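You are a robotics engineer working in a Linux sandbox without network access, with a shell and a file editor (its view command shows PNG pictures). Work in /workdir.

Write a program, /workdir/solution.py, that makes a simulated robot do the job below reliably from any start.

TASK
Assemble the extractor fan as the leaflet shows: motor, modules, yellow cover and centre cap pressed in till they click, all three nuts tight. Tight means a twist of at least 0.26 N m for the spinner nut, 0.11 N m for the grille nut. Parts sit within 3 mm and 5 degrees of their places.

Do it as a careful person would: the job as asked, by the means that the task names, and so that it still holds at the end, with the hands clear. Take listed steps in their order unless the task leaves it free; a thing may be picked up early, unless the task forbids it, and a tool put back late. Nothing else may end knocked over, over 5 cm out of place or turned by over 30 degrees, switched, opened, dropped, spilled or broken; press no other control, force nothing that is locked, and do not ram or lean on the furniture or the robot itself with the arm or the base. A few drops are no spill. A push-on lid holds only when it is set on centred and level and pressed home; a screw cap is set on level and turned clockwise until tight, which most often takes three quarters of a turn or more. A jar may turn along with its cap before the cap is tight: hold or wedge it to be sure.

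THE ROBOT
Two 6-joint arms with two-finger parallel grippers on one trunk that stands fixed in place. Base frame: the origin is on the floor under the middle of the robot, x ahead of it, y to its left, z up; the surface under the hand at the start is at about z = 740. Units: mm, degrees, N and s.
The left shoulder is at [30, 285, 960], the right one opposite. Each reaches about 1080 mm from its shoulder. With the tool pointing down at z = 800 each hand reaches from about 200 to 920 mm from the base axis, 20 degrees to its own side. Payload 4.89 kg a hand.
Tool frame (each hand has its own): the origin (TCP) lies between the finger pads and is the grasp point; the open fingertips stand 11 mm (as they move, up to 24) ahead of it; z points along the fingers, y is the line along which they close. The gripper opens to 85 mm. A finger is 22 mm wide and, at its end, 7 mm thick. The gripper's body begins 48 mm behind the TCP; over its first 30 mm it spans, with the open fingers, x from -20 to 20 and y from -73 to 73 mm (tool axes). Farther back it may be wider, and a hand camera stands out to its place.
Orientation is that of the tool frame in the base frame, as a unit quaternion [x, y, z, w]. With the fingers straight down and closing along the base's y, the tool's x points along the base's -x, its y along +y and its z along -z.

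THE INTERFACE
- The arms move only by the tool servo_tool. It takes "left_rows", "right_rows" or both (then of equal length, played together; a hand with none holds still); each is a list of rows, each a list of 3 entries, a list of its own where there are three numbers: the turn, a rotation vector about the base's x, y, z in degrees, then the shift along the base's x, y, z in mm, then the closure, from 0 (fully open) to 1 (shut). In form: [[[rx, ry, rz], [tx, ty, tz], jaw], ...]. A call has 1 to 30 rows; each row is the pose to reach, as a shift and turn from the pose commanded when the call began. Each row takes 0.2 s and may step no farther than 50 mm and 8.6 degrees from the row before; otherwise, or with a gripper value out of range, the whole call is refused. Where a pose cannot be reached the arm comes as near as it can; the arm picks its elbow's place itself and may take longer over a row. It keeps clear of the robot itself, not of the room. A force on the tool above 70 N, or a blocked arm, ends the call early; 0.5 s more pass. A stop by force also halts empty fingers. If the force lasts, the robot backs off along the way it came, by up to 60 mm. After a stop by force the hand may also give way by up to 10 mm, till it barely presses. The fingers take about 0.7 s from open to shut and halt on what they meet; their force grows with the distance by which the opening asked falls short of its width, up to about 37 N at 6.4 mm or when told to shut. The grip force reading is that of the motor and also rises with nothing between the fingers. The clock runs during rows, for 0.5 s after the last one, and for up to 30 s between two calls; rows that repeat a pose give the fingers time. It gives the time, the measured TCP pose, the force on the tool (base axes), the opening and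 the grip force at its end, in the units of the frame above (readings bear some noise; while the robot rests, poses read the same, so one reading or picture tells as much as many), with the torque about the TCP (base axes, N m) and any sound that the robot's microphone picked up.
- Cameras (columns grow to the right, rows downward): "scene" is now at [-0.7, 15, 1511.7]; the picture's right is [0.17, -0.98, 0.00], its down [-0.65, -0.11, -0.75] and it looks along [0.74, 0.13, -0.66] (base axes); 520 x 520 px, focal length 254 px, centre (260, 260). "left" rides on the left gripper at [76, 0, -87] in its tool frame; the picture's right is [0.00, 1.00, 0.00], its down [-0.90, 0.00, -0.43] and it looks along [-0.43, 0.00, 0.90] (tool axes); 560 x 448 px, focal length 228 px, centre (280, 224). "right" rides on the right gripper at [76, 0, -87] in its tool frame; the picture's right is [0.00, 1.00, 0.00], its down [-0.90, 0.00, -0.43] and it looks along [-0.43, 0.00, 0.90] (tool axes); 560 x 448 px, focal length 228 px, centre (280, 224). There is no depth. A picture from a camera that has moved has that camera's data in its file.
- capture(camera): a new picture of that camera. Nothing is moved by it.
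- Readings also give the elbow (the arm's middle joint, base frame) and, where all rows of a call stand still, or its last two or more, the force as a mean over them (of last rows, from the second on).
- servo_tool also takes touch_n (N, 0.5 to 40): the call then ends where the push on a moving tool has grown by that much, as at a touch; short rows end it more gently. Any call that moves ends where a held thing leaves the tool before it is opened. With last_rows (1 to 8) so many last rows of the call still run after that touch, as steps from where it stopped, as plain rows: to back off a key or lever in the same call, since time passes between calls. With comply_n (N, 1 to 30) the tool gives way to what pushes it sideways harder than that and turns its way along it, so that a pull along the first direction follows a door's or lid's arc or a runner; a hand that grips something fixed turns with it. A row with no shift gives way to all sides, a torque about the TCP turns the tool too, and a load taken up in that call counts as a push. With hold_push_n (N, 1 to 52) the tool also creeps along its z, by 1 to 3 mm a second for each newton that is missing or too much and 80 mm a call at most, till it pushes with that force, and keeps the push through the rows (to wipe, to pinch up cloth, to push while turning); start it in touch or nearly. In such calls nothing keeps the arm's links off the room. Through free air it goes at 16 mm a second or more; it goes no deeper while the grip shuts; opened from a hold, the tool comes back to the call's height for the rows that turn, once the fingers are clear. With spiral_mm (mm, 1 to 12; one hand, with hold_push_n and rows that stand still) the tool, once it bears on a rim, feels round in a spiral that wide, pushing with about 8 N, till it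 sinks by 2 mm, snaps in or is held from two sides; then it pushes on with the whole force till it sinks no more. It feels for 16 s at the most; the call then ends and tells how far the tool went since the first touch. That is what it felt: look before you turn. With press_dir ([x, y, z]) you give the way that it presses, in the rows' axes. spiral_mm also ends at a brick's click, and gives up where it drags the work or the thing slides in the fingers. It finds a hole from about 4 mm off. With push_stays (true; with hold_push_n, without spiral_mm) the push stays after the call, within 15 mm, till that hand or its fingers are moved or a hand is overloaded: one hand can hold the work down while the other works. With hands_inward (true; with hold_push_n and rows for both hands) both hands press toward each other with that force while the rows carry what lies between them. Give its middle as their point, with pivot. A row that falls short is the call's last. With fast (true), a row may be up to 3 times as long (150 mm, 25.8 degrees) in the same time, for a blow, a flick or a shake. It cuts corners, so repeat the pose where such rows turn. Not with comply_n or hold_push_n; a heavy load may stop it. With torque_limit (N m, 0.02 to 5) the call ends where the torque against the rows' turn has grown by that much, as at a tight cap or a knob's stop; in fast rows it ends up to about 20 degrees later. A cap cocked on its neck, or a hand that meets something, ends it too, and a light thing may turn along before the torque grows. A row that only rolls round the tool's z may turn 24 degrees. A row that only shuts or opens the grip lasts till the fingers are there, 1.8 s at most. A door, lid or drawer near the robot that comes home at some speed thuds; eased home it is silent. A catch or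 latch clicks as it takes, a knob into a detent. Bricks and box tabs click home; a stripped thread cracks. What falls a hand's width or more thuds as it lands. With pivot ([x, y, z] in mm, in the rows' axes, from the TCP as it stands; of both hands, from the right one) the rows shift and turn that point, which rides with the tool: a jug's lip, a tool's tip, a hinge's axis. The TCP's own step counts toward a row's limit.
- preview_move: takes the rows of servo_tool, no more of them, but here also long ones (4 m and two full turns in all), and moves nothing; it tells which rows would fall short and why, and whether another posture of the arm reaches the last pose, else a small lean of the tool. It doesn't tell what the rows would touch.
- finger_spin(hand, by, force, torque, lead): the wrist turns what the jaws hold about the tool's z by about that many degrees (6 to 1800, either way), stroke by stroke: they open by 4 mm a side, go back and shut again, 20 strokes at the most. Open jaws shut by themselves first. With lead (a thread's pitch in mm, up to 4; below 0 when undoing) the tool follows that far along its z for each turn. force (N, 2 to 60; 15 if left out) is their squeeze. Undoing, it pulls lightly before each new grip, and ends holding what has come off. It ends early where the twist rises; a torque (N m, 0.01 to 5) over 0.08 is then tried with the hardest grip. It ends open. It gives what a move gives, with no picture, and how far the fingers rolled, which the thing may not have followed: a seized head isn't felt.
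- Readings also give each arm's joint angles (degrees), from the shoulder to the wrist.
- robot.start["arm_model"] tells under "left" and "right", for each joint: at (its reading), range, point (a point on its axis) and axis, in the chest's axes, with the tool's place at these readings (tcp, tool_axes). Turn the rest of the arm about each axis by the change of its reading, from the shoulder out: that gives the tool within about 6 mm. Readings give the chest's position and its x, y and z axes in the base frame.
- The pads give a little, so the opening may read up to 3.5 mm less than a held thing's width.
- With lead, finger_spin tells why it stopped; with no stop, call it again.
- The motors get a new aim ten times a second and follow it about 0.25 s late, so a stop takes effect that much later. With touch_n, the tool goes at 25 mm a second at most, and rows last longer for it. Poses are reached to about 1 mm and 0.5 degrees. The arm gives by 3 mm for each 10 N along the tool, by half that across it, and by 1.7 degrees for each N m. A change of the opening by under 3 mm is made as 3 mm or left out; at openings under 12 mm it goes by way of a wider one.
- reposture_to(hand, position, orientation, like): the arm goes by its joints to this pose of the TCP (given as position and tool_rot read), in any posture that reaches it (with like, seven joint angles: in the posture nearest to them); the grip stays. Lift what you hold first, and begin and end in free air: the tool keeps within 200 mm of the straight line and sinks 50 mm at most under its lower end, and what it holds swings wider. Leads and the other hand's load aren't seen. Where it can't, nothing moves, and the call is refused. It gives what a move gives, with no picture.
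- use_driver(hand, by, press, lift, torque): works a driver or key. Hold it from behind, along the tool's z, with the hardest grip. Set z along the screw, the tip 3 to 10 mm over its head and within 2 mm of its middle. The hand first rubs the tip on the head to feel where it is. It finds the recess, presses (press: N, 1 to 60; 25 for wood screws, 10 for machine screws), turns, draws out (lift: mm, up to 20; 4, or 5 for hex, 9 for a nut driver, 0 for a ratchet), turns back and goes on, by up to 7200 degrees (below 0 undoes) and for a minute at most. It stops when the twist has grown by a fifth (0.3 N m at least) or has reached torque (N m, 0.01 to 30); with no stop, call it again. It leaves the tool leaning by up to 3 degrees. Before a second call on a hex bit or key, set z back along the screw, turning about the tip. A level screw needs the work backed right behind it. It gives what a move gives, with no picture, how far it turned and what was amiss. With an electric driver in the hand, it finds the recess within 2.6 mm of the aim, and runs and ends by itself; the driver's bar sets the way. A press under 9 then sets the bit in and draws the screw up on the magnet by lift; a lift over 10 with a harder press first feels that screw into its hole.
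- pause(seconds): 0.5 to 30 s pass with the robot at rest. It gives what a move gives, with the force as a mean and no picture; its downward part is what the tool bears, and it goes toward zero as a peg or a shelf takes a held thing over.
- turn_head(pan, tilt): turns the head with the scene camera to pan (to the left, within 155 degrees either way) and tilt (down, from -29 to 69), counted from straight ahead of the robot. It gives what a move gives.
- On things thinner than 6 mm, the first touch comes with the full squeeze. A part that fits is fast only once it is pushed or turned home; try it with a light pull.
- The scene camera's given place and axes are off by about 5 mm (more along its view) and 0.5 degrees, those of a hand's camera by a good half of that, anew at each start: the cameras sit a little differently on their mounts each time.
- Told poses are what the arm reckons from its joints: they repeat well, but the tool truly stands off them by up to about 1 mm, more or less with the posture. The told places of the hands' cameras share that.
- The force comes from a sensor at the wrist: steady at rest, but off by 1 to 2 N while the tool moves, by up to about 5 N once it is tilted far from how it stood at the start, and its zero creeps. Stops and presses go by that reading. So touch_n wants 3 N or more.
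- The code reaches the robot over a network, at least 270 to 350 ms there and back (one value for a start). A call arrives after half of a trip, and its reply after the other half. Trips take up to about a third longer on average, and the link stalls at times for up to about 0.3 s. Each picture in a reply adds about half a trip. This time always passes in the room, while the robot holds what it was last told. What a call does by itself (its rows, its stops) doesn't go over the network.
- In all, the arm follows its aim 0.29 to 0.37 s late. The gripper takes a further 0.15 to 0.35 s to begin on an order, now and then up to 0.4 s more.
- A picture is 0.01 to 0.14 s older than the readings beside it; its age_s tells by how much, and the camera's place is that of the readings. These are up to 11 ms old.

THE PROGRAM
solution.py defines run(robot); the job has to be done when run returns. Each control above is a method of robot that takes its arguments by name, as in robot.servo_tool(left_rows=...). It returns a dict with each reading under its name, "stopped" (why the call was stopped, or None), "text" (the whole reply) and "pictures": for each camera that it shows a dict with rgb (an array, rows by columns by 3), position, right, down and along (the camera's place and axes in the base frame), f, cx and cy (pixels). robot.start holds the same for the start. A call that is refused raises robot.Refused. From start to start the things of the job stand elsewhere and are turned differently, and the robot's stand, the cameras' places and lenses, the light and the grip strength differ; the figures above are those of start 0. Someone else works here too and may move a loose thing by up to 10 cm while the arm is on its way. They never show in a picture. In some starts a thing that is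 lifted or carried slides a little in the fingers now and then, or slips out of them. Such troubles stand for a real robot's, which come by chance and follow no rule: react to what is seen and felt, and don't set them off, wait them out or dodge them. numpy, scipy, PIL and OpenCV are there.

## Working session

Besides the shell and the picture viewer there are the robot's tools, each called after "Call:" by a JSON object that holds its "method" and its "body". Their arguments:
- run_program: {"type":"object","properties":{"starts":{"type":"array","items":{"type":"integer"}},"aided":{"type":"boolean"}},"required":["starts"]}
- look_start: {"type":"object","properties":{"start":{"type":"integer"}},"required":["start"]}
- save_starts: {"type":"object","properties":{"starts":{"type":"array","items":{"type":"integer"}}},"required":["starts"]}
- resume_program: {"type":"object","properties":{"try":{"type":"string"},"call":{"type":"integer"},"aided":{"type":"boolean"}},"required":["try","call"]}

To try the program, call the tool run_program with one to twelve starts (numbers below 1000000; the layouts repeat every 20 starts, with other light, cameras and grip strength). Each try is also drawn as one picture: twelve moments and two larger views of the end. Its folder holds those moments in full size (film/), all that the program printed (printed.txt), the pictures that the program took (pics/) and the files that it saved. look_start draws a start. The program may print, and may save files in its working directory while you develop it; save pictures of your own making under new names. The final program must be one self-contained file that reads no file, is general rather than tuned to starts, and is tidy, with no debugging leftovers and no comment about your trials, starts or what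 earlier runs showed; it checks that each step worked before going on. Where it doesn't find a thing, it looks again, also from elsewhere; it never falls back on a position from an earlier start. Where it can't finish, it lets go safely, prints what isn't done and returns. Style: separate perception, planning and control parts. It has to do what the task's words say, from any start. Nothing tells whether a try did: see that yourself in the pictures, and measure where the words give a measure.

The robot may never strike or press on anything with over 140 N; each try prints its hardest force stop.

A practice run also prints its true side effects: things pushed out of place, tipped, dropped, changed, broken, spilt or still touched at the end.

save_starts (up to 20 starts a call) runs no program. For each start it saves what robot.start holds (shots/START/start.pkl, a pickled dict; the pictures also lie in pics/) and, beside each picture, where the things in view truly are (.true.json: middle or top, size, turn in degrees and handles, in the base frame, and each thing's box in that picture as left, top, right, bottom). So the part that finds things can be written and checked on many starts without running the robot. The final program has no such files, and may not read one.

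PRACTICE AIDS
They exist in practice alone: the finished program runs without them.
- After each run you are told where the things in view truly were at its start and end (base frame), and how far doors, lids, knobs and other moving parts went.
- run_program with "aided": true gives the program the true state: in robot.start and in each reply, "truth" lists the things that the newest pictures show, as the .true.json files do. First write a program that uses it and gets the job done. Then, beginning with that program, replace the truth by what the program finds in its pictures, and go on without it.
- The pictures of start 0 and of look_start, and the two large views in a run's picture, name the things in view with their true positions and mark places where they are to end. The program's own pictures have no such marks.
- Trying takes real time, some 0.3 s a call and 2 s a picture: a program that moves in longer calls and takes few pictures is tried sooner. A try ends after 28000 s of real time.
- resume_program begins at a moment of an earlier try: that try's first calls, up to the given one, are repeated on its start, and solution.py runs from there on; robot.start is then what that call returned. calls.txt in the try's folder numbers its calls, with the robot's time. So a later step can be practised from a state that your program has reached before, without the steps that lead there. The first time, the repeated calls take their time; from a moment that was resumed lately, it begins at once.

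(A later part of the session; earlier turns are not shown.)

View /workdir/tmp/a.png

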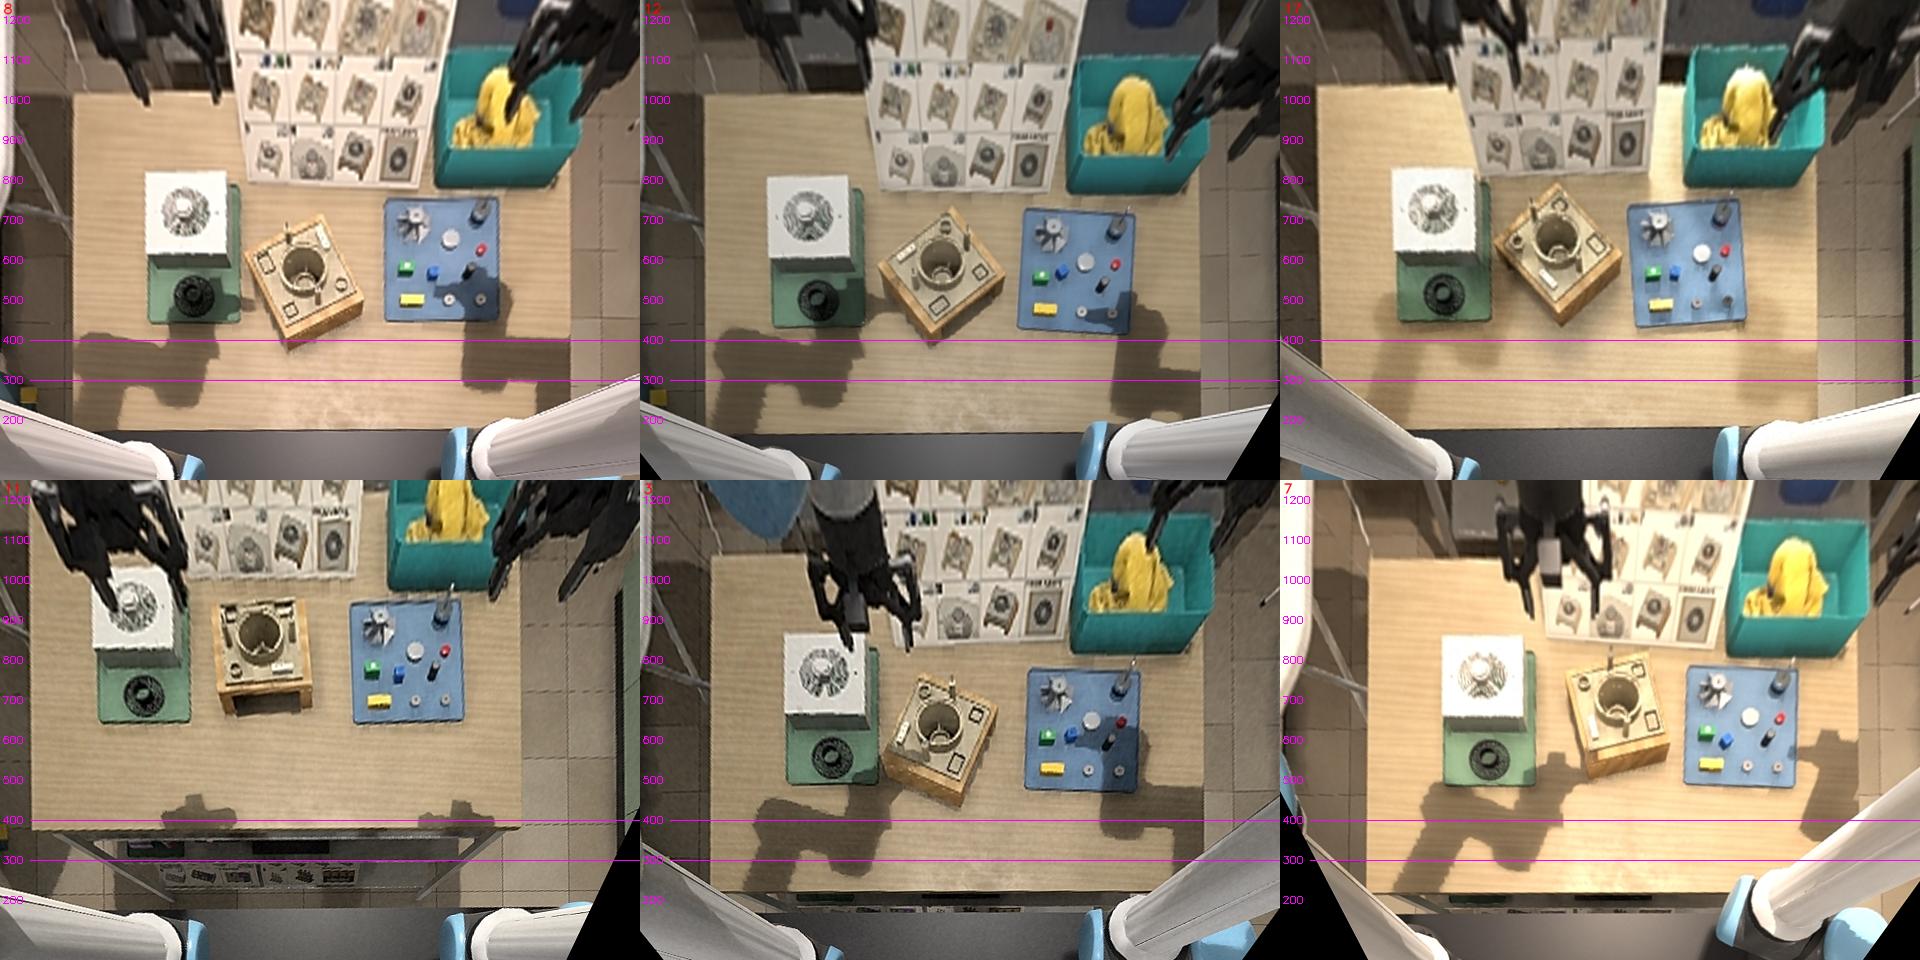

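```bash
cd /workdir && ls && cat src/a_kit.py
```

```text
dev
pics
py
runs
shots
solution.py
src
start0
tmp
tools
"""Assembles the extractor fan in the order of its leaflet.

The file has four parts: the kit (sizes and steps), perception, control and planning.
Lengths are in mm and angles in degrees. The fingers always point straight down, so a pose is
(x, y, z, yaw); the z of a part is that of its underside.
"""
import copy
import math
from dataclasses import dataclass, replace

import cv2
import numpy as np
from scipy.optimize import least_squares
from scipy.spatial.transform import Rotation

# ======================================================================================
# The kit
# ======================================================================================

TABLE = 740.0
TRAY = TABLE + 4.0
STUD_TOP = TABLE + 124.0
PITCH = 0.8


@dataclass(frozen=True)
class Part:
    name: str
    size: tuple       # length, breadth and height
    width: float      # between the fingers
    grip: float       # fingertips above its underside
    ways: int = 0     # ways round in which it fits; 0 if it is round
    sides: int = 0    # ways in which the fingers can take it; 0 if any


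MOTOR = Part("motor", (40, 40, 76), 6.0, 36.0)
IMPELLER = Part("impeller", (86, 86, 32), 32.5, 18.0)
SPINNER = Part("spinner nut", (22, 22, 13), 21.6, 2.2)
SENSOR = Part("humidity sensor", (22, 22, 24), 22.0, 9.0, ways=4, sides=4)
TIMER = Part("timer", (36, 22, 24), 22.0, 9.0, ways=2, sides=2)
CAPACITOR = Part("capacitor", (22, 22, 32), 22.0, 13.0)
COVER = Part("terminal cover", (55, 21, 17), 21.0, 6.0, ways=2, sides=2)
SCREEN = Part("insect screen", (100, 100, 19.5), 44.0, 7.0)
GRILLE = Part("grille", (188, 188, 68), 42.0, 49.8, ways=2)
NUT = Part("grille nut", (23, 23, 13), 23.3, 2.2)
CAP = Part("centre cap", (42, 42, 12.3), 42.0, 2.0)


@dataclass(frozen=True)
class Step:
    part: Part
    place: tuple          # x and y in the housing's frame
    seat: float           # underside above the table when it is home
    entry: float          # underside above the table where it can first meet the housing
    proud: float = 0.0    # how far above its seat it rests before it is pressed or screwed
    press: float = 0.0    # N
    clicks: bool = False
    twist: float = 0.0    # N m that count as tight


STEPS = (
    Step(MOTOR, (0.0, 0.0), 26.0, 80.0, proud=1.5, press=42.0, clicks=True),
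    Step(IMPELLER, (0.0, 0.0), 60.0, 102.0),
    Step(SPINNER, (0.0, 0.0), 92.0, 102.0, proud=5.0, twist=0.26),
    Step(SENSOR, (62.0, -64.0), 66.0, 73.0, proud=1.0, press=28.0, clicks=True),
    Step(TIMER, (-58.0, -66.0), 66.0, 73.0, proud=1.0, press=28.0, clicks=True),
    Step(CAPACITOR, (62.0, 64.0), 66.0, 76.0, press=25.0),
    Step(COVER, (-45.0, 70.0), 66.0, 79.0, proud=1.2, press=36.0, clicks=True),
    Step(SCREEN, (0.0, 0.0), 86.0, 105.0),
    Step(GRILLE, (0.0, 0.0), 62.0, 124.0),
    Step(NUT, (73.0, 0.0), 111.0, 124.0, proud=5.0, twist=0.11),
    Step(NUT, (-73.0, 0.0), 111.0, 124.0, proud=5.0, twist=0.11),
    Step(CAP, (0.0, 0.0), 124.0, 130.0, proud=1.7, press=28.0, clicks=True),
)


def wrap(angle, period=360.0):
    return (angle + period / 2) % period - period / 2


def turned(vector, yaw):
    """The x and y of a vector, turned about the vertical."""
    c, s = math.cos(math.radians(yaw)), math.sin(math.radians(yaw))
    return np.array([c * vector[0] - s * vector[1], s * vector[0] + c * vector[1]])


def apart(a, b):
    return math.hypot(a[0] - b[0], a[1] - b[1])


def tip_lead(opening):
    """How far the fingertips stand ahead of the TCP: they swing on an arc as they close."""
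    return math.sqrt(57.3 ** 2 - (opening / 2 - 5.2) ** 2) - 32.5
```

```bash
cd /workdir && cat src/b_see.py
```

```text
# ======================================================================================
# Perception
# ======================================================================================


@dataclass(frozen=True)
class Shape:
    """An upright box or cylinder of a model. Without height it is a mere outline."""
    half: tuple           # the radius, or half the length and half the breadth
    z: tuple              # bottom and top, or the height of an outline
    at: tuple = (0.0, 0.0)
    traced: bool = True   # whether its edges are looked for; it hides others in any case

    def outline(self, spacing):
        """Points all round it in the plane, with the way that the edge runs at each."""
        if len(self.half) == 1:
            count = int(np.clip(2 * math.pi * self.half[0] / spacing, 4, 90))
            angles = np.arange(count) * 2 * math.pi / count
            out = np.c_[np.cos(angles), np.sin(angles)]
            return self.at + out * self.half[0], out[:, ::-1] * (-1, 1)
        points, runs = [], []
        for axis in (0, 1):
            count = int(np.clip(2 * self.half[axis] / spacing - 1, 2, 30))
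            along = (np.arange(count) + 1.0) / (count + 1) * 2 - 1
            for side in (-1.0, 1.0):
                points.append(np.roll(np.c_[along, np.full(count, side)], axis, 1) * self.half)
                runs.append(np.tile(np.eye(2)[axis], (count, 1)))
        return self.at + np.vstack(points), np.vstack(runs)

    def edges(self, eye, spacing):
        """Points on its rims and on its upright edges as seen from the eye."""
        flat, runs = self.outline(spacing)
        points = [np.c_[flat, np.full(len(flat), z)] for z in self.z]
        runs = [np.c_[runs, np.zeros(len(flat))]] * len(self.z)
        away = eye[:2] - self.at
        if len(self.z) == 1 or np.hypot(*away) <= self.half[0]:
            posts = []
        elif len(self.half) == 1:
            spread = math.degrees(math.acos(self.half[0] / np.hypot(*away)))
            posts = [turned(away, side * spread) * self.half[0] / np.hypot(*away) for side in (-1, 1)]
        else:
            posts = [np.multiply(self.half, (x, y)) for x in (-1, 1) for y in (-1, 1)]
        for post in posts:
            slant = np.hypot(*(away - post)) / np.linalg.norm([*(away - post), eye[2] - self.z[1]])
            count = int(min((self.z[1] - self.z[0]) * slant / spacing, 12))
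            heights = np.linspace(*self.z, count + 2)[1:-1]
            points.append(np.c_[np.tile(self.at + post, (count, 1)), heights])
            runs.append(np.tile([0.0, 0.0, 1.0], (count, 1)))
        return np.vstack(points), np.vstack(runs)

    def hides(self, points, eye):
        if len(self.z) == 1:
            return np.zeros(len(points), bool)
        start = points - (*self.at, sum(self.z) / 2)
        ray = eye - points + 1e-9
        half = np.array([self.half[0], self.half[-1], (self.z[1] - self.z[0]) / 2]) - 0.2
        near, far = np.sort([(-half - start) / ray, (half - start) / ray], axis=0)
        near, far = near.max(1), far.min(1)
        if len(self.half) == 1:
            length = (ray[:, :2] ** 2).sum(1)
            middle = -(start[:, :2] * ray[:, :2]).sum(1) / length
            room = middle ** 2 - ((start[:, :2] ** 2).sum(1) - half[0] ** 2) / length
            chord = np.sqrt(np.maximum(room, 0.0))
            near, far = np.maximum(near, middle - chord), np.minimum(far, middle + chord)
        return (near < far) & (far > 0.0)

    def corners(self):
        flat = self.outline(0.4 * self.half[0])[0] if len(self.half) == 1 else \
            self.at + np.multiply(self.half, [(-1, -1), (-1, 1), (1, 1), (1, -1)])
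        return np.vstack([np.c_[flat, np.full(len(flat), z)] for z in self.z])


def disc(radius, *z, **more):
    return Shape((radius,), z, **more)


def block(length, breadth, *z, **more):
    return Shape((length / 2, breadth / 2), z, **more)


def placed(points, pose):
    """Points of a model, in the base frame when the model stands at the pose."""
    return np.c_[turned(points.T, pose[3]).T, points[:, 2]] + pose[:3]


class Model:
    """The shapes by which a thing is known. The first of them is its main body."""

    def __init__(self, *shapes):
        self.shapes = shapes
        self.radius = max(np.hypot(*shape.corners()[:, :2].T).max() for shape in shapes)

    def edges(self, eye, spacing):
        points, runs = map(np.vstack, zip(*(shape.edges(eye, spacing)
                                            for shape in self.shapes if shape.traced)))
        seen = ~np.any([shape.hides(points, eye) for shape in self.shapes], axis=0)
        return points[seen], runs[seen]

    def hulls(self):
        return [shape.corners() for shape in self.shapes]

    def plan(self, spacing):
        """The level edges that show from above, grouped by their height."""
        points, runs = self.edges(np.array([0.0, 0.0, 300.0]), spacing)
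        level = np.abs(runs[:, 2]) < 0.5
        points, runs = points[level], runs[level]
        storeys = np.round((points[:, 2].max() - points[:, 2]) / 5.0)
        return [(points[storeys == k], runs[storeys == k]) for k in np.unique(storeys)
                if np.mean(storeys == k) > 0.04]


MODELS = {
    MOTOR: Model(disc(20.0, 0.0, 31.9), disc(3.0, 34.0, 71.0)),
    IMPELLER: Model(disc(17.0, 32.4), disc(3.1, 32.4), disc(16.5, 0.0, 31.0, traced=False)),
    SPINNER: Model(disc(11.0, 0.5, 10.6)),
    SENSOR: Model(block(21.8, 21.8, 0.5, 24.0)),
    TIMER: Model(block(35.6, 21.7, 0.0, 23.6), disc(5.8, 25.4)),
    CAPACITOR: Model(disc(10.9, 1.0, 31.3), disc(8.6, 32.4)),
    COVER: Model(block(54.8, 20.9, 0.3, 17.1)),
    SCREEN: Model(disc(49.8, 0.0, 2.5), disc(22.7, 19.6), disc(19.3, 19.6)),
    GRILLE: Model(block(187.7, 187.7, 0.0, 49.0), disc(57.3, 49.0), disc(17.2, 68.0),
                  disc(3.0, 49.0, at=(73.0, 0.0)), disc(3.0, 49.0, at=(-73.0, 0.0))),
    NUT: Model(disc(12.0, 3.7, 13.4), disc(2.9, 13.4)),
    CAP: Model(disc(20.8, 0.3, 10.3)),
}

HOUSING = (
    block(180.4, 180.4, 71.2), block(174.4, 174.4, 71.2), block(220.0, 200.0, 62.0),
    disc(54.6, 91.3), disc(51.0, 91.3), disc(46.8, 86.2),
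    block(27.3, 27.3, 64.0, 73.3, at=(62.0, -64.0)),
    block(41.3, 27.3, 64.0, 73.3, at=(-58.0, -66.0)),
    block(46.3, 12.5, 64.0, 78.4, at=(-45.0, 70.0)),
    disc(14.2, 64.0, 77.0, at=(62.0, 64.0)), disc(11.3, 77.0, at=(62.0, 64.0)),
    disc(6.7, 64.0, 108.6, at=(73.0, 0.0)), disc(6.7, 64.0, 108.6, at=(-73.0, 0.0)),
)


def gripper_hulls(opening):
    """What the gripper takes up, in the tool's frame."""
    inner, tip = opening / 2, tip_lead(opening)
    hulls = [[(x, y, -46.0) for x in (-40, 20) for y in (-75, 75)]]
    for side in (-1, 1):
        hulls.append([(x, side * (inner + y), tip - z) for x in (-11, 11)
                      for y, z in ((0, 0), (7, 0), (0, 38), (14, 38))])
        hulls.append([(x, side * y, z) for x in (-40, 13) for y in (inner, 150)
                      for z in (tip - 36, -55)])
    return [np.array(hull, float) for hull in hulls]


class View:
    """A picture from a hand, with the camera's place and the pixels that nothing covers."""

    def __init__(self, side, picture, hand, rotation, opening, mount):
        self.side, self.hand, self.rotation = side, hand.copy(), rotation
        self.rgb = cv2.GaussianBlur(picture["rgb"].astype(np.float32), (0, 0), 0.6)
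        self.focal, self.centre = picture["f"], np.array([picture["cx"], picture["cy"]]) - 0.5
        self.set_mount(mount)
        self.clear = np.pad(np.ones(np.subtract(self.rgb.shape[:2], 8), np.uint8), 4)
        self.clear = self.without(hand[:3] + rotation.apply(hull) for hull in gripper_hulls(opening)).clear

    def set_mount(self, mount):
        offset, turn = mount
        self.eye = self.hand[:3] + self.rotation.apply(offset)
        self.axes = (self.rotation * turn).as_matrix()

    def project(self, points):
        local = (points - self.eye) @ self.axes
        return local[:, :2] / np.maximum(local[:, 2:], 5.0) * self.focal + self.centre

    def grain(self, point):
        """How many mm a pixel covers there."""
        return max((point[:3] - self.eye) @ self.axes[:, 2], 60.0) / self.focal

    def silhouette(self, hulls, margin=0):
        mask = np.zeros_like(self.clear)
        for hull in hulls:
            corners = cv2.convexHull(np.round(16 * self.project(hull)).astype(np.int32))
            cv2.fillConvexPoly(mask, corners, 1, shift=4)
        kernel = np.ones((2 * abs(margin) + 1,) * 2, np.uint8)
        return cv2.dilate(mask, kernel) if margin >= 0 else cv2.erode(mask, kernel)

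    def without(self, hulls, margin=2):
        """The same view with these bodies left out of account."""
        view = copy.copy(self)
        view.clear = self.clear & (1 - self.silhouette(hulls, margin))
        return view

    def shows(self, pixels):
        columns, rows = np.clip(np.round(pixels), 0, np.subtract(self.clear.shape[::-1], 1)).astype(int).T
        return self.clear[rows, columns] > 0

    def sample(self, pixels, image=None):
        image = self.rgb if image is None else image
        return cv2.remap(image, pixels.astype(np.float32), None, cv2.INTER_LINEAR)

    def nearest_edges(self, pixels, normals, radius):
        """For each pixel the offset along its normal to the best edge near by, and its strength."""
        steps = np.arange(-radius - 1.0, radius + 1.1, 0.5)
        line = pixels[:, None] + normals[:, None] * steps[:, None]
        run = normals[:, None, ::-1] * (-1, 1)
        left, middle, right = (self.sample(line + k * run) for k in (-1, 0, 1))
        profile = (left + middle + right) / 3
        across = np.linalg.norm(profile[:, 2:] - profile[:, :-2], axis=2)
        along = np.linalg.norm(right - left, axis=2)[:, 2:-2] / 2
        before, peak, after = across[:, :-2], across[:, 1:-1], across[:, 2:]
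        contrast = np.maximum(peak - along, 0.0) / (profile[:, 2:-2].mean(2) + 25.0)
        strength = contrast ** 2 / (contrast ** 2 + 0.05 ** 2) * ((peak >= before) & (peak > after))
        offsets = steps[2:-2] + 0.25 * (before - after) / np.minimum(before - 2 * peak + after, -1e-6)
        merit = strength * np.sqrt(contrast) * np.exp(-0.5 * (steps[2:-2] / (0.7 * radius)) ** 2)
        best = np.arange(len(pixels)), merit.argmax(1)
        return np.clip(offsets[best], -radius, radius), strength[best]

    def edge_field(self, middle, z, count, step):
        """A map of the level plane at z: how distinctly, and at what doubled angle, edges run."""
        grid = np.arange(-count, count + 1) * step
        x, y = np.meshgrid(middle[0] + grid, middle[1] + grid)
        pixels = self.project(np.c_[x.ravel(), y.ravel(), np.full(x.size, z)]).reshape(*x.shape, 2)
        flat = np.log(self.sample(pixels) + 25.0)
        dx, dy = (cv2.Sobel(flat, -1, *order, scale=1 / 8) for order in ((1, 0), (0, 1)))
        weight = self.sample(pixels, self.clear) / ((dx * dx + dy * dy).sum(2) + 0.06 ** 2)
        return (dy * dy - dx * dx).sum(2) * weight, (-2 * dx * dy).sum(2) * weight


@dataclass
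class Match:
    """The edge points of a model that a view shows, and where the picture has them."""
    points: np.ndarray
    targets: np.ndarray
    normals: np.ndarray
    strengths: np.ndarray
    shown: float          # the share of the edges that is in sight
    score: float          # from 0 to 1

    def errors(self, view, pose):
        off = view.project(placed(self.points, pose)) - self.targets
        return (off * self.normals).sum(1) * self.strengths


def match(view, model, pose, radius=1.5):
    eye = np.array([*turned(view.eye[:2] - pose[:2], -pose[3]), view.eye[2] - pose[2]])
    points, runs = model.edges(eye, 2.5 * view.grain(pose))
    pixels = view.project(placed(points, pose))
    runs = view.project(placed(points + 0.1 * runs, pose)) - pixels
    normals = runs[:, ::-1] * (-1, 1) / (np.linalg.norm(runs, axis=1, keepdims=True) + 1e-9)
    shown = view.shows(pixels)
    if shown.sum() < 6:
        return None
    points, pixels, normals = points[shown], pixels[shown], normals[shown]
    offsets, strengths = view.nearest_edges(pixels, normals, radius)
    score = np.mean(strengths * np.exp(-0.5 * (offsets / 0.7) ** 2))
    return Match(points, pixels + normals * offsets[:, None], normals, strengths, shown.mean(), score)


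def shifted(pose, change, yaw):
    return pose + np.array([*turned(change, yaw), *change[2:]])


def fit(view, model, pose, slack=(20.0, 20.0, 0.0, 20.0), radii=(3.0, 2.0, 1.5)):
    """Moves the model onto the picture's edges. Returns its pose and how well it matches.

    The slack says how far it is expected to be off: along and across the hand, up, and in yaw.
    """
    change = np.zeros(4)

    def pose_for(change):
        return shifted(pose, change * slack, view.hand[3])

    for radius in radii:
        found = match(view, model, pose_for(change), radius)
        if found is None:
            return pose, None
        change = least_squares(lambda c: np.r_[found.errors(view, pose_for(c)), 0.3 * c], change,
                               loss="cauchy", f_scale=0.35, max_nfev=8, diff_step=None).x
    return pose_for(change), match(view, model, pose_for(change))


def scan(view, model, pose, reach, yaws, keep=1, coarse=1):
    """The poses within reach of this one at which the model's plan lies best on the edges."""
    step = view.grain(pose + (0, 0, model.shapes[0].z[-1], 0))
    inner, rim = (math.ceil(size / step / coarse) for size in (reach, model.radius + 1.0))
    votes = np.zeros((len(yaws), 2 * inner + 1, 2 * inner + 1), np.float32)
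    for points, runs in model.plan(2.5 * step * coarse):
        field = view.edge_field(pose, pose[2] + points[:, 2].mean(), (inner + rim) * coarse, step)
        cosine, sine = (cv2.blur(part, (coarse, coarse))[::coarse, ::coarse] for part in field)
        cosine, sine = cosine.astype(np.float32), sine.astype(np.float32)
        for vote, yaw in zip(votes, yaws):
            corners = np.round(turned(points.T, yaw).T / step / coarse).astype(int) + rim
            angles = 2 * (np.arctan2(runs[:, 1], runs[:, 0]) + math.radians(yaw))
            for (x, y), angle in zip(corners, angles):
                window = np.s_[y:y + 2 * inner + 1, x:x + 2 * inner + 1]
                vote += math.cos(angle) * cosine[window] + math.sin(angle) * sine[window]
    best, poses = votes.max(0), []
    for _ in range(keep):
        y, x = np.unravel_index(best.argmax(), best.shape)
        poses.append(np.array([*(pose[:2] + (np.array([x, y]) - inner) * step * coarse), pose[2],
                               yaws[votes[:, y, x].argmax()]]))
        cv2.circle(best, (int(x), int(y)), math.ceil(10.0 / step / coarse), -1e9, -1)
    return poses


def calibrate(views, model, pose, mount):
    """Finds the camera's mount and the model's pose together, from views all round it.

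    Such views don't tell the camera's roll about the hand's axis, so that stays as it is.
    """
    def own_match(view):
        starts = [scan(view, model, pose + (0, 0, up, 0), 10.0, pose[3] + np.arange(-3.0, 3.1))[0]
                  for up in np.arange(-7.5, 7.6, 2.5)]
        found = [fit(view, model, start, (20.0, 20.0, 3.0, 20.0))[1] for start in starts]
        return max(filter(None, found), key=lambda one: one.score, default=None)

    def adopt(change):
        tilt = Rotation.from_rotvec([*change[3:5], 0.0], degrees=True)
        changed = mount[0] + change[:3], tilt * mount[1]
        for view in views:
            view.set_mount(changed)
        return changed, pose + np.insert(change[5:], 2, 0.0)

    def errors(change):
        moved = adopt(change)[1]
        return np.concatenate([one.errors(view, moved) for view, one in zip(views, matches)])

    change, matches = np.zeros(8), [own_match(view) for view in views]
    for radius in (2.0, 1.5, 1.5):
        if not all(matches):
            break
        change = least_squares(errors, change, loss="cauchy", f_scale=0.35, max_nfev=20).x
        moved = adopt(change)[1]
        matches = [match(view, model, moved, radius) for view in views]
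    return *adopt(change), min(one.score if one else 0.0 for one in matches)


def fan_model(fitted):
    """The housing with the parts that are in it."""
    shapes = [] if GRILLE in [step.part for step in fitted] else list(HOUSING)
    for step in fitted:
        shapes += [replace(shape, at=tuple(np.add(shape.at, step.place)),
                           z=tuple(z + step.seat for z in shape.z),
                           traced=shape.traced and step.part is GRILLE)
                   for shape in MODELS[step.part].shapes]
    return Model(*sorted(shapes, key=lambda shape: not shape.traced))


def bulk(part, pose):
    """The corners of the room that a part takes up."""
    length, breadth, height = part.size
    shape = block(length, breadth, 0.0, height) if part.ways else disc(length / 2, 0.0, height)
    return placed(shape.corners(), pose)


def tint(view, mask):
    """The colour under the mask: red against green, blue against green, and brightness."""
    pixels = view.rgb[(mask & view.clear) > 0]
    if len(pixels) < 8:
        return None
    red, green, blue = np.log(pixels + 12.0).T
    return np.median(red - green), np.median(blue - green), np.median(green)
```

```bash
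cd /workdir && cat src/c_control.py
```

```text
# ======================================================================================
# Control
# ======================================================================================

FULL_OPENING = 85.0
WRIST_RANGE = 163.0     # roll to either side of the wrist's middle
GIVE = 0.45             # mm by which the commanded pose lies past the tool for each newton


class Setback(Exception):
    """A step went wrong in a way that another attempt may put right."""


def pointing_down(yaw):
    return Rotation.from_euler("z", yaw, degrees=True) * Rotation.from_quat([0, 1, 0, 0])


class Arm:
    """One arm with its fingers down. It keeps track of the commanded pose, the aim."""

    def __init__(self, robot, side):
        self.robot, self.side = robot, side
        self.sign = 1.0 if side == "left" else -1.0
        self.axis = np.array([60.0, 420.0 * self.sign])
        self.clicked = False
        self.held = None
        self._read(robot.start)
        self._resync()
        self.opening = self.gap
        self.free_force = self.force.copy()

    # ---- what the arm can do

    def middle_yaw(self, xy):
        """The yaw at which the wrist is in the middle of its range when the hand is at xy."""
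        dx, dy = xy[0] - self.axis[0], xy[1] - self.axis[1]
        offset = math.asin(138.0 / max(math.hypot(dx, dy), 139.0))
        return math.degrees(math.atan2(dy, dx) + self.sign * offset)

    def wrist_yaw(self, xy, yaw):
        """The yaw as the wrist counts it at xy, or None if the wrist can't turn that far."""
        middle = self.middle_yaw(xy)
        roll = wrap(yaw - middle)
        return middle + roll if abs(roll) <= WRIST_RANGE else None

    def reach(self, z):
        return 900.0 - 0.2 * max(z - 810.0, 0.0)

    def reaches(self, xy, z):
        return 280.0 < apart(xy, self.axis) < self.reach(z)

    def within_reach(self, xy, z):
        """The point nearest to xy that the hand reaches at that height."""
        out = np.asarray(xy[:2], float) - self.axis
        length = np.hypot(*out)
        return self.axis + out / length * np.clip(length, 281.0, self.reach(z) - 1.0)

    # ---- readings

    def _read(self, reply):
        self.rotation = Rotation.from_quat(reply[self.side + "_tool_rot"])
        position = reply[self.side + "_position"]
        ahead = self.rotation.apply([-1.0, 0.0, 0.0])
        middle = self.middle_yaw(position)
        yaw = middle + wrap(math.degrees(math.atan2(ahead[1], ahead[0])) - middle)
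        self.pose = np.array([*position, yaw], float)
        self.gap = reply[self.side + "_finger_gap"]
        self.force = np.array(reply[self.side + "_ft_force"], float)
        self.twist = reply[self.side + "_ft_torque"][2]
        heard = [line for line in reply.get("text", "").splitlines() if line.startswith("heard")]
        self.clicked |= any("snap" in line or "click" in line for line in heard)

    def _resync(self):
        self.aim = self.pose.copy()
        self.lean = pointing_down(self.pose[3]) * self.rotation.inv()

    @property
    def load(self):
        """The upward force on the tool, less what it read when it last hung free."""
        return self.force[2] - self.free_force[2]

    @property
    def tips(self):
        return self.pose[2] - tip_lead(self.gap)

    def grips(self, width):
        return abs(self.gap - width) < 3.0

    # ---- rows

    def _line(self, start, end, step=45.0, turn=8.4):
        count = max(np.linalg.norm((end - start)[:3]) / step, abs(end[3] - start[3]) / turn)
        count = max(1, math.ceil(count))
        return [start + (end - start) * k / count for k in range(1, count + 1)]

    def _play(self, poses, openings=None, **options):
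        """Plays poses, one a row. Returns why it was stopped, or None."""
        openings = openings or [self.opening] * len(poses)
        for first in range(0, len(poses), 30):
            batch, jaws = poses[first:first + 30], openings[first:first + 30]
            righting = all(abs(pose[3] - self.aim[3]) < 5.0 for pose in batch)
            rows = []
            for pose, opening in zip(batch, jaws):
                turn = np.array([0.0, 0.0, pose[3] - self.aim[3]])
                if righting:
                    turn += self.lean.as_rotvec(degrees=True)
                closure = float(np.clip(1.0 - opening / FULL_OPENING, 0.0, 1.0))
                rows.append([turn.tolist(), (pose - self.aim)[:3].tolist(), closure])
            reply = self.robot.servo_tool(**{self.side + "_rows": rows}, **options)
            self._read(reply)
            self.aim, self.opening = batch[-1].copy(), jaws[-1]
            if righting:
                self.lean = Rotation.identity()
            stop = reply["stopped"]
            if stop and "row's line" not in stop:
                self._resync()
            elif stop or "hold_push_n" in options:
                self.aim[2] = self.pose[2] - GIVE * max(self.load, 0.0)
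                if apart(self.aim, self.pose) > 1.5 or abs(self.aim[3] - self.pose[3]) > 1.5:
                    self.aim[[0, 1, 3]] = self.pose[[0, 1, 3]]
            if stop:
                return stop
        return None

    def _check_held(self):
        if self.held is not None and self.gap < 2.5:
            name, self.held = self.held.name, None
            raise Setback(f"the {name} slipped out of the fingers")

    # ---- moves through free air

    def move(self, *waypoints, opening=None):
        """Goes through the waypoints. A new opening is taken up after the first of them."""
        waypoints = [np.array(point, float) for point in waypoints]
        for _ in range(3):
            poses, openings, start = [], [], self.aim
            for point in waypoints:
                leg = self._line(start, point)
                changed = opening is not None and (poses or len(waypoints) == 1)
                openings += [opening if changed else self.opening] * len(leg)
                poses += leg
                start = point
            stop = self._play(poses, openings)
            self._check_held()
            if stop is None:
                break
            if "left the tool" not in stop:
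                raise Setback(f"the {self.side} hand met something")
            while len(waypoints) > 1 and apart(waypoints[0], self.aim) < 1.0 \
                    and waypoints[0][2] < self.aim[2]:
                waypoints.pop(0)
        error = self.pose - self.aim
        if np.abs(error).max() > 25.0:
            self._resync()
            raise Setback(f"the {self.side} hand did not get where it was sent")
        self.aim += np.where(np.abs(error) > 1.2, error, 0.2 * error)
        self.free_force = self.force.copy()

    def go(self, pose, clear, opening=None):
        """Rises to the clear height, crosses over and comes down on the pose."""
        x, y, z, yaw = pose
        level = max(clear, z)
        points = [(*self.aim[:2], max(clear, self.aim[2]), self.aim[3]), (x, y, level, yaw)]
        if z < level:
            points.append((x, y, z, yaw))
        self.move(*points, opening=opening)

    def rise(self, z, opening=None):
        self.move((*self.aim[:2], z, self.aim[3]), opening=opening)

    # ---- moves in touch

    def lower(self, z, over=None, touch=4.0, step=4.0):
        """Comes down to z, first shifting to the pose 'over'. Tells whether it met something."""
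        start = self.aim if over is None else np.array(over, float)
        poses = [] if over is None else self._line(self.aim, start, step=5.0, turn=4.0)
        poses += self._line(start, np.array([*start[:2], z, start[3]]), step=step)
        stop = self._play(poses, touch_n=touch)
        self._check_held()
        return stop is not None

    def sink(self, z):
        """Goes on down to z for as long as each touch gives way."""
        for _ in range(6):
            before = self.pose[2]
            if not self.lower(z, touch=6.0, step=3.0) or self.pose[2] > before - 2.0:
                return

    def push(self, newtons, rows=4, **options):
        self._play([self.aim.copy()] * rows, hold_push_n=newtons, **options)
        self._check_held()

    def shut(self):
        self._play([self.aim.copy()], [0.0])

    def release(self, opening):
        """Takes the load off what it holds and opens the fingers."""
        self.held = None
        eased = np.array([*self.aim[:2], self.pose[2] - 0.3, self.aim[3]])
        self._play([eased, eased, eased], [self.opening, self.opening, opening])

    # ---- turning nuts

    def roll(self, by, speed, sink=0.0, **options):
        """Rolls the hand by speed degrees a row. Returns how far it got and if it was stopped."""
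        before = self.pose[3]
        stop = self._play(self._line(self.aim, self.aim + [0.0, 0.0, -sink, by], turn=speed),
                          **options)
        self._check_held()
        return abs(self.pose[3] - before), stop is not None

    def regrip(self, pose, opening):
        """Opens, goes to the pose by rolling round what it held, and shuts again."""
        pose = np.array(pose, float)
        start = np.array([*pose[:3], self.aim[3]])
        poses = [self.aim.copy(), start] + self._line(start, pose, turn=24.0) + [pose, pose]
        self._play(poses, [opening] * (len(poses) - 1) + [0.0])

    def picture(self):
        return self.robot.capture(camera=self.side)["pictures"][self.side]
```

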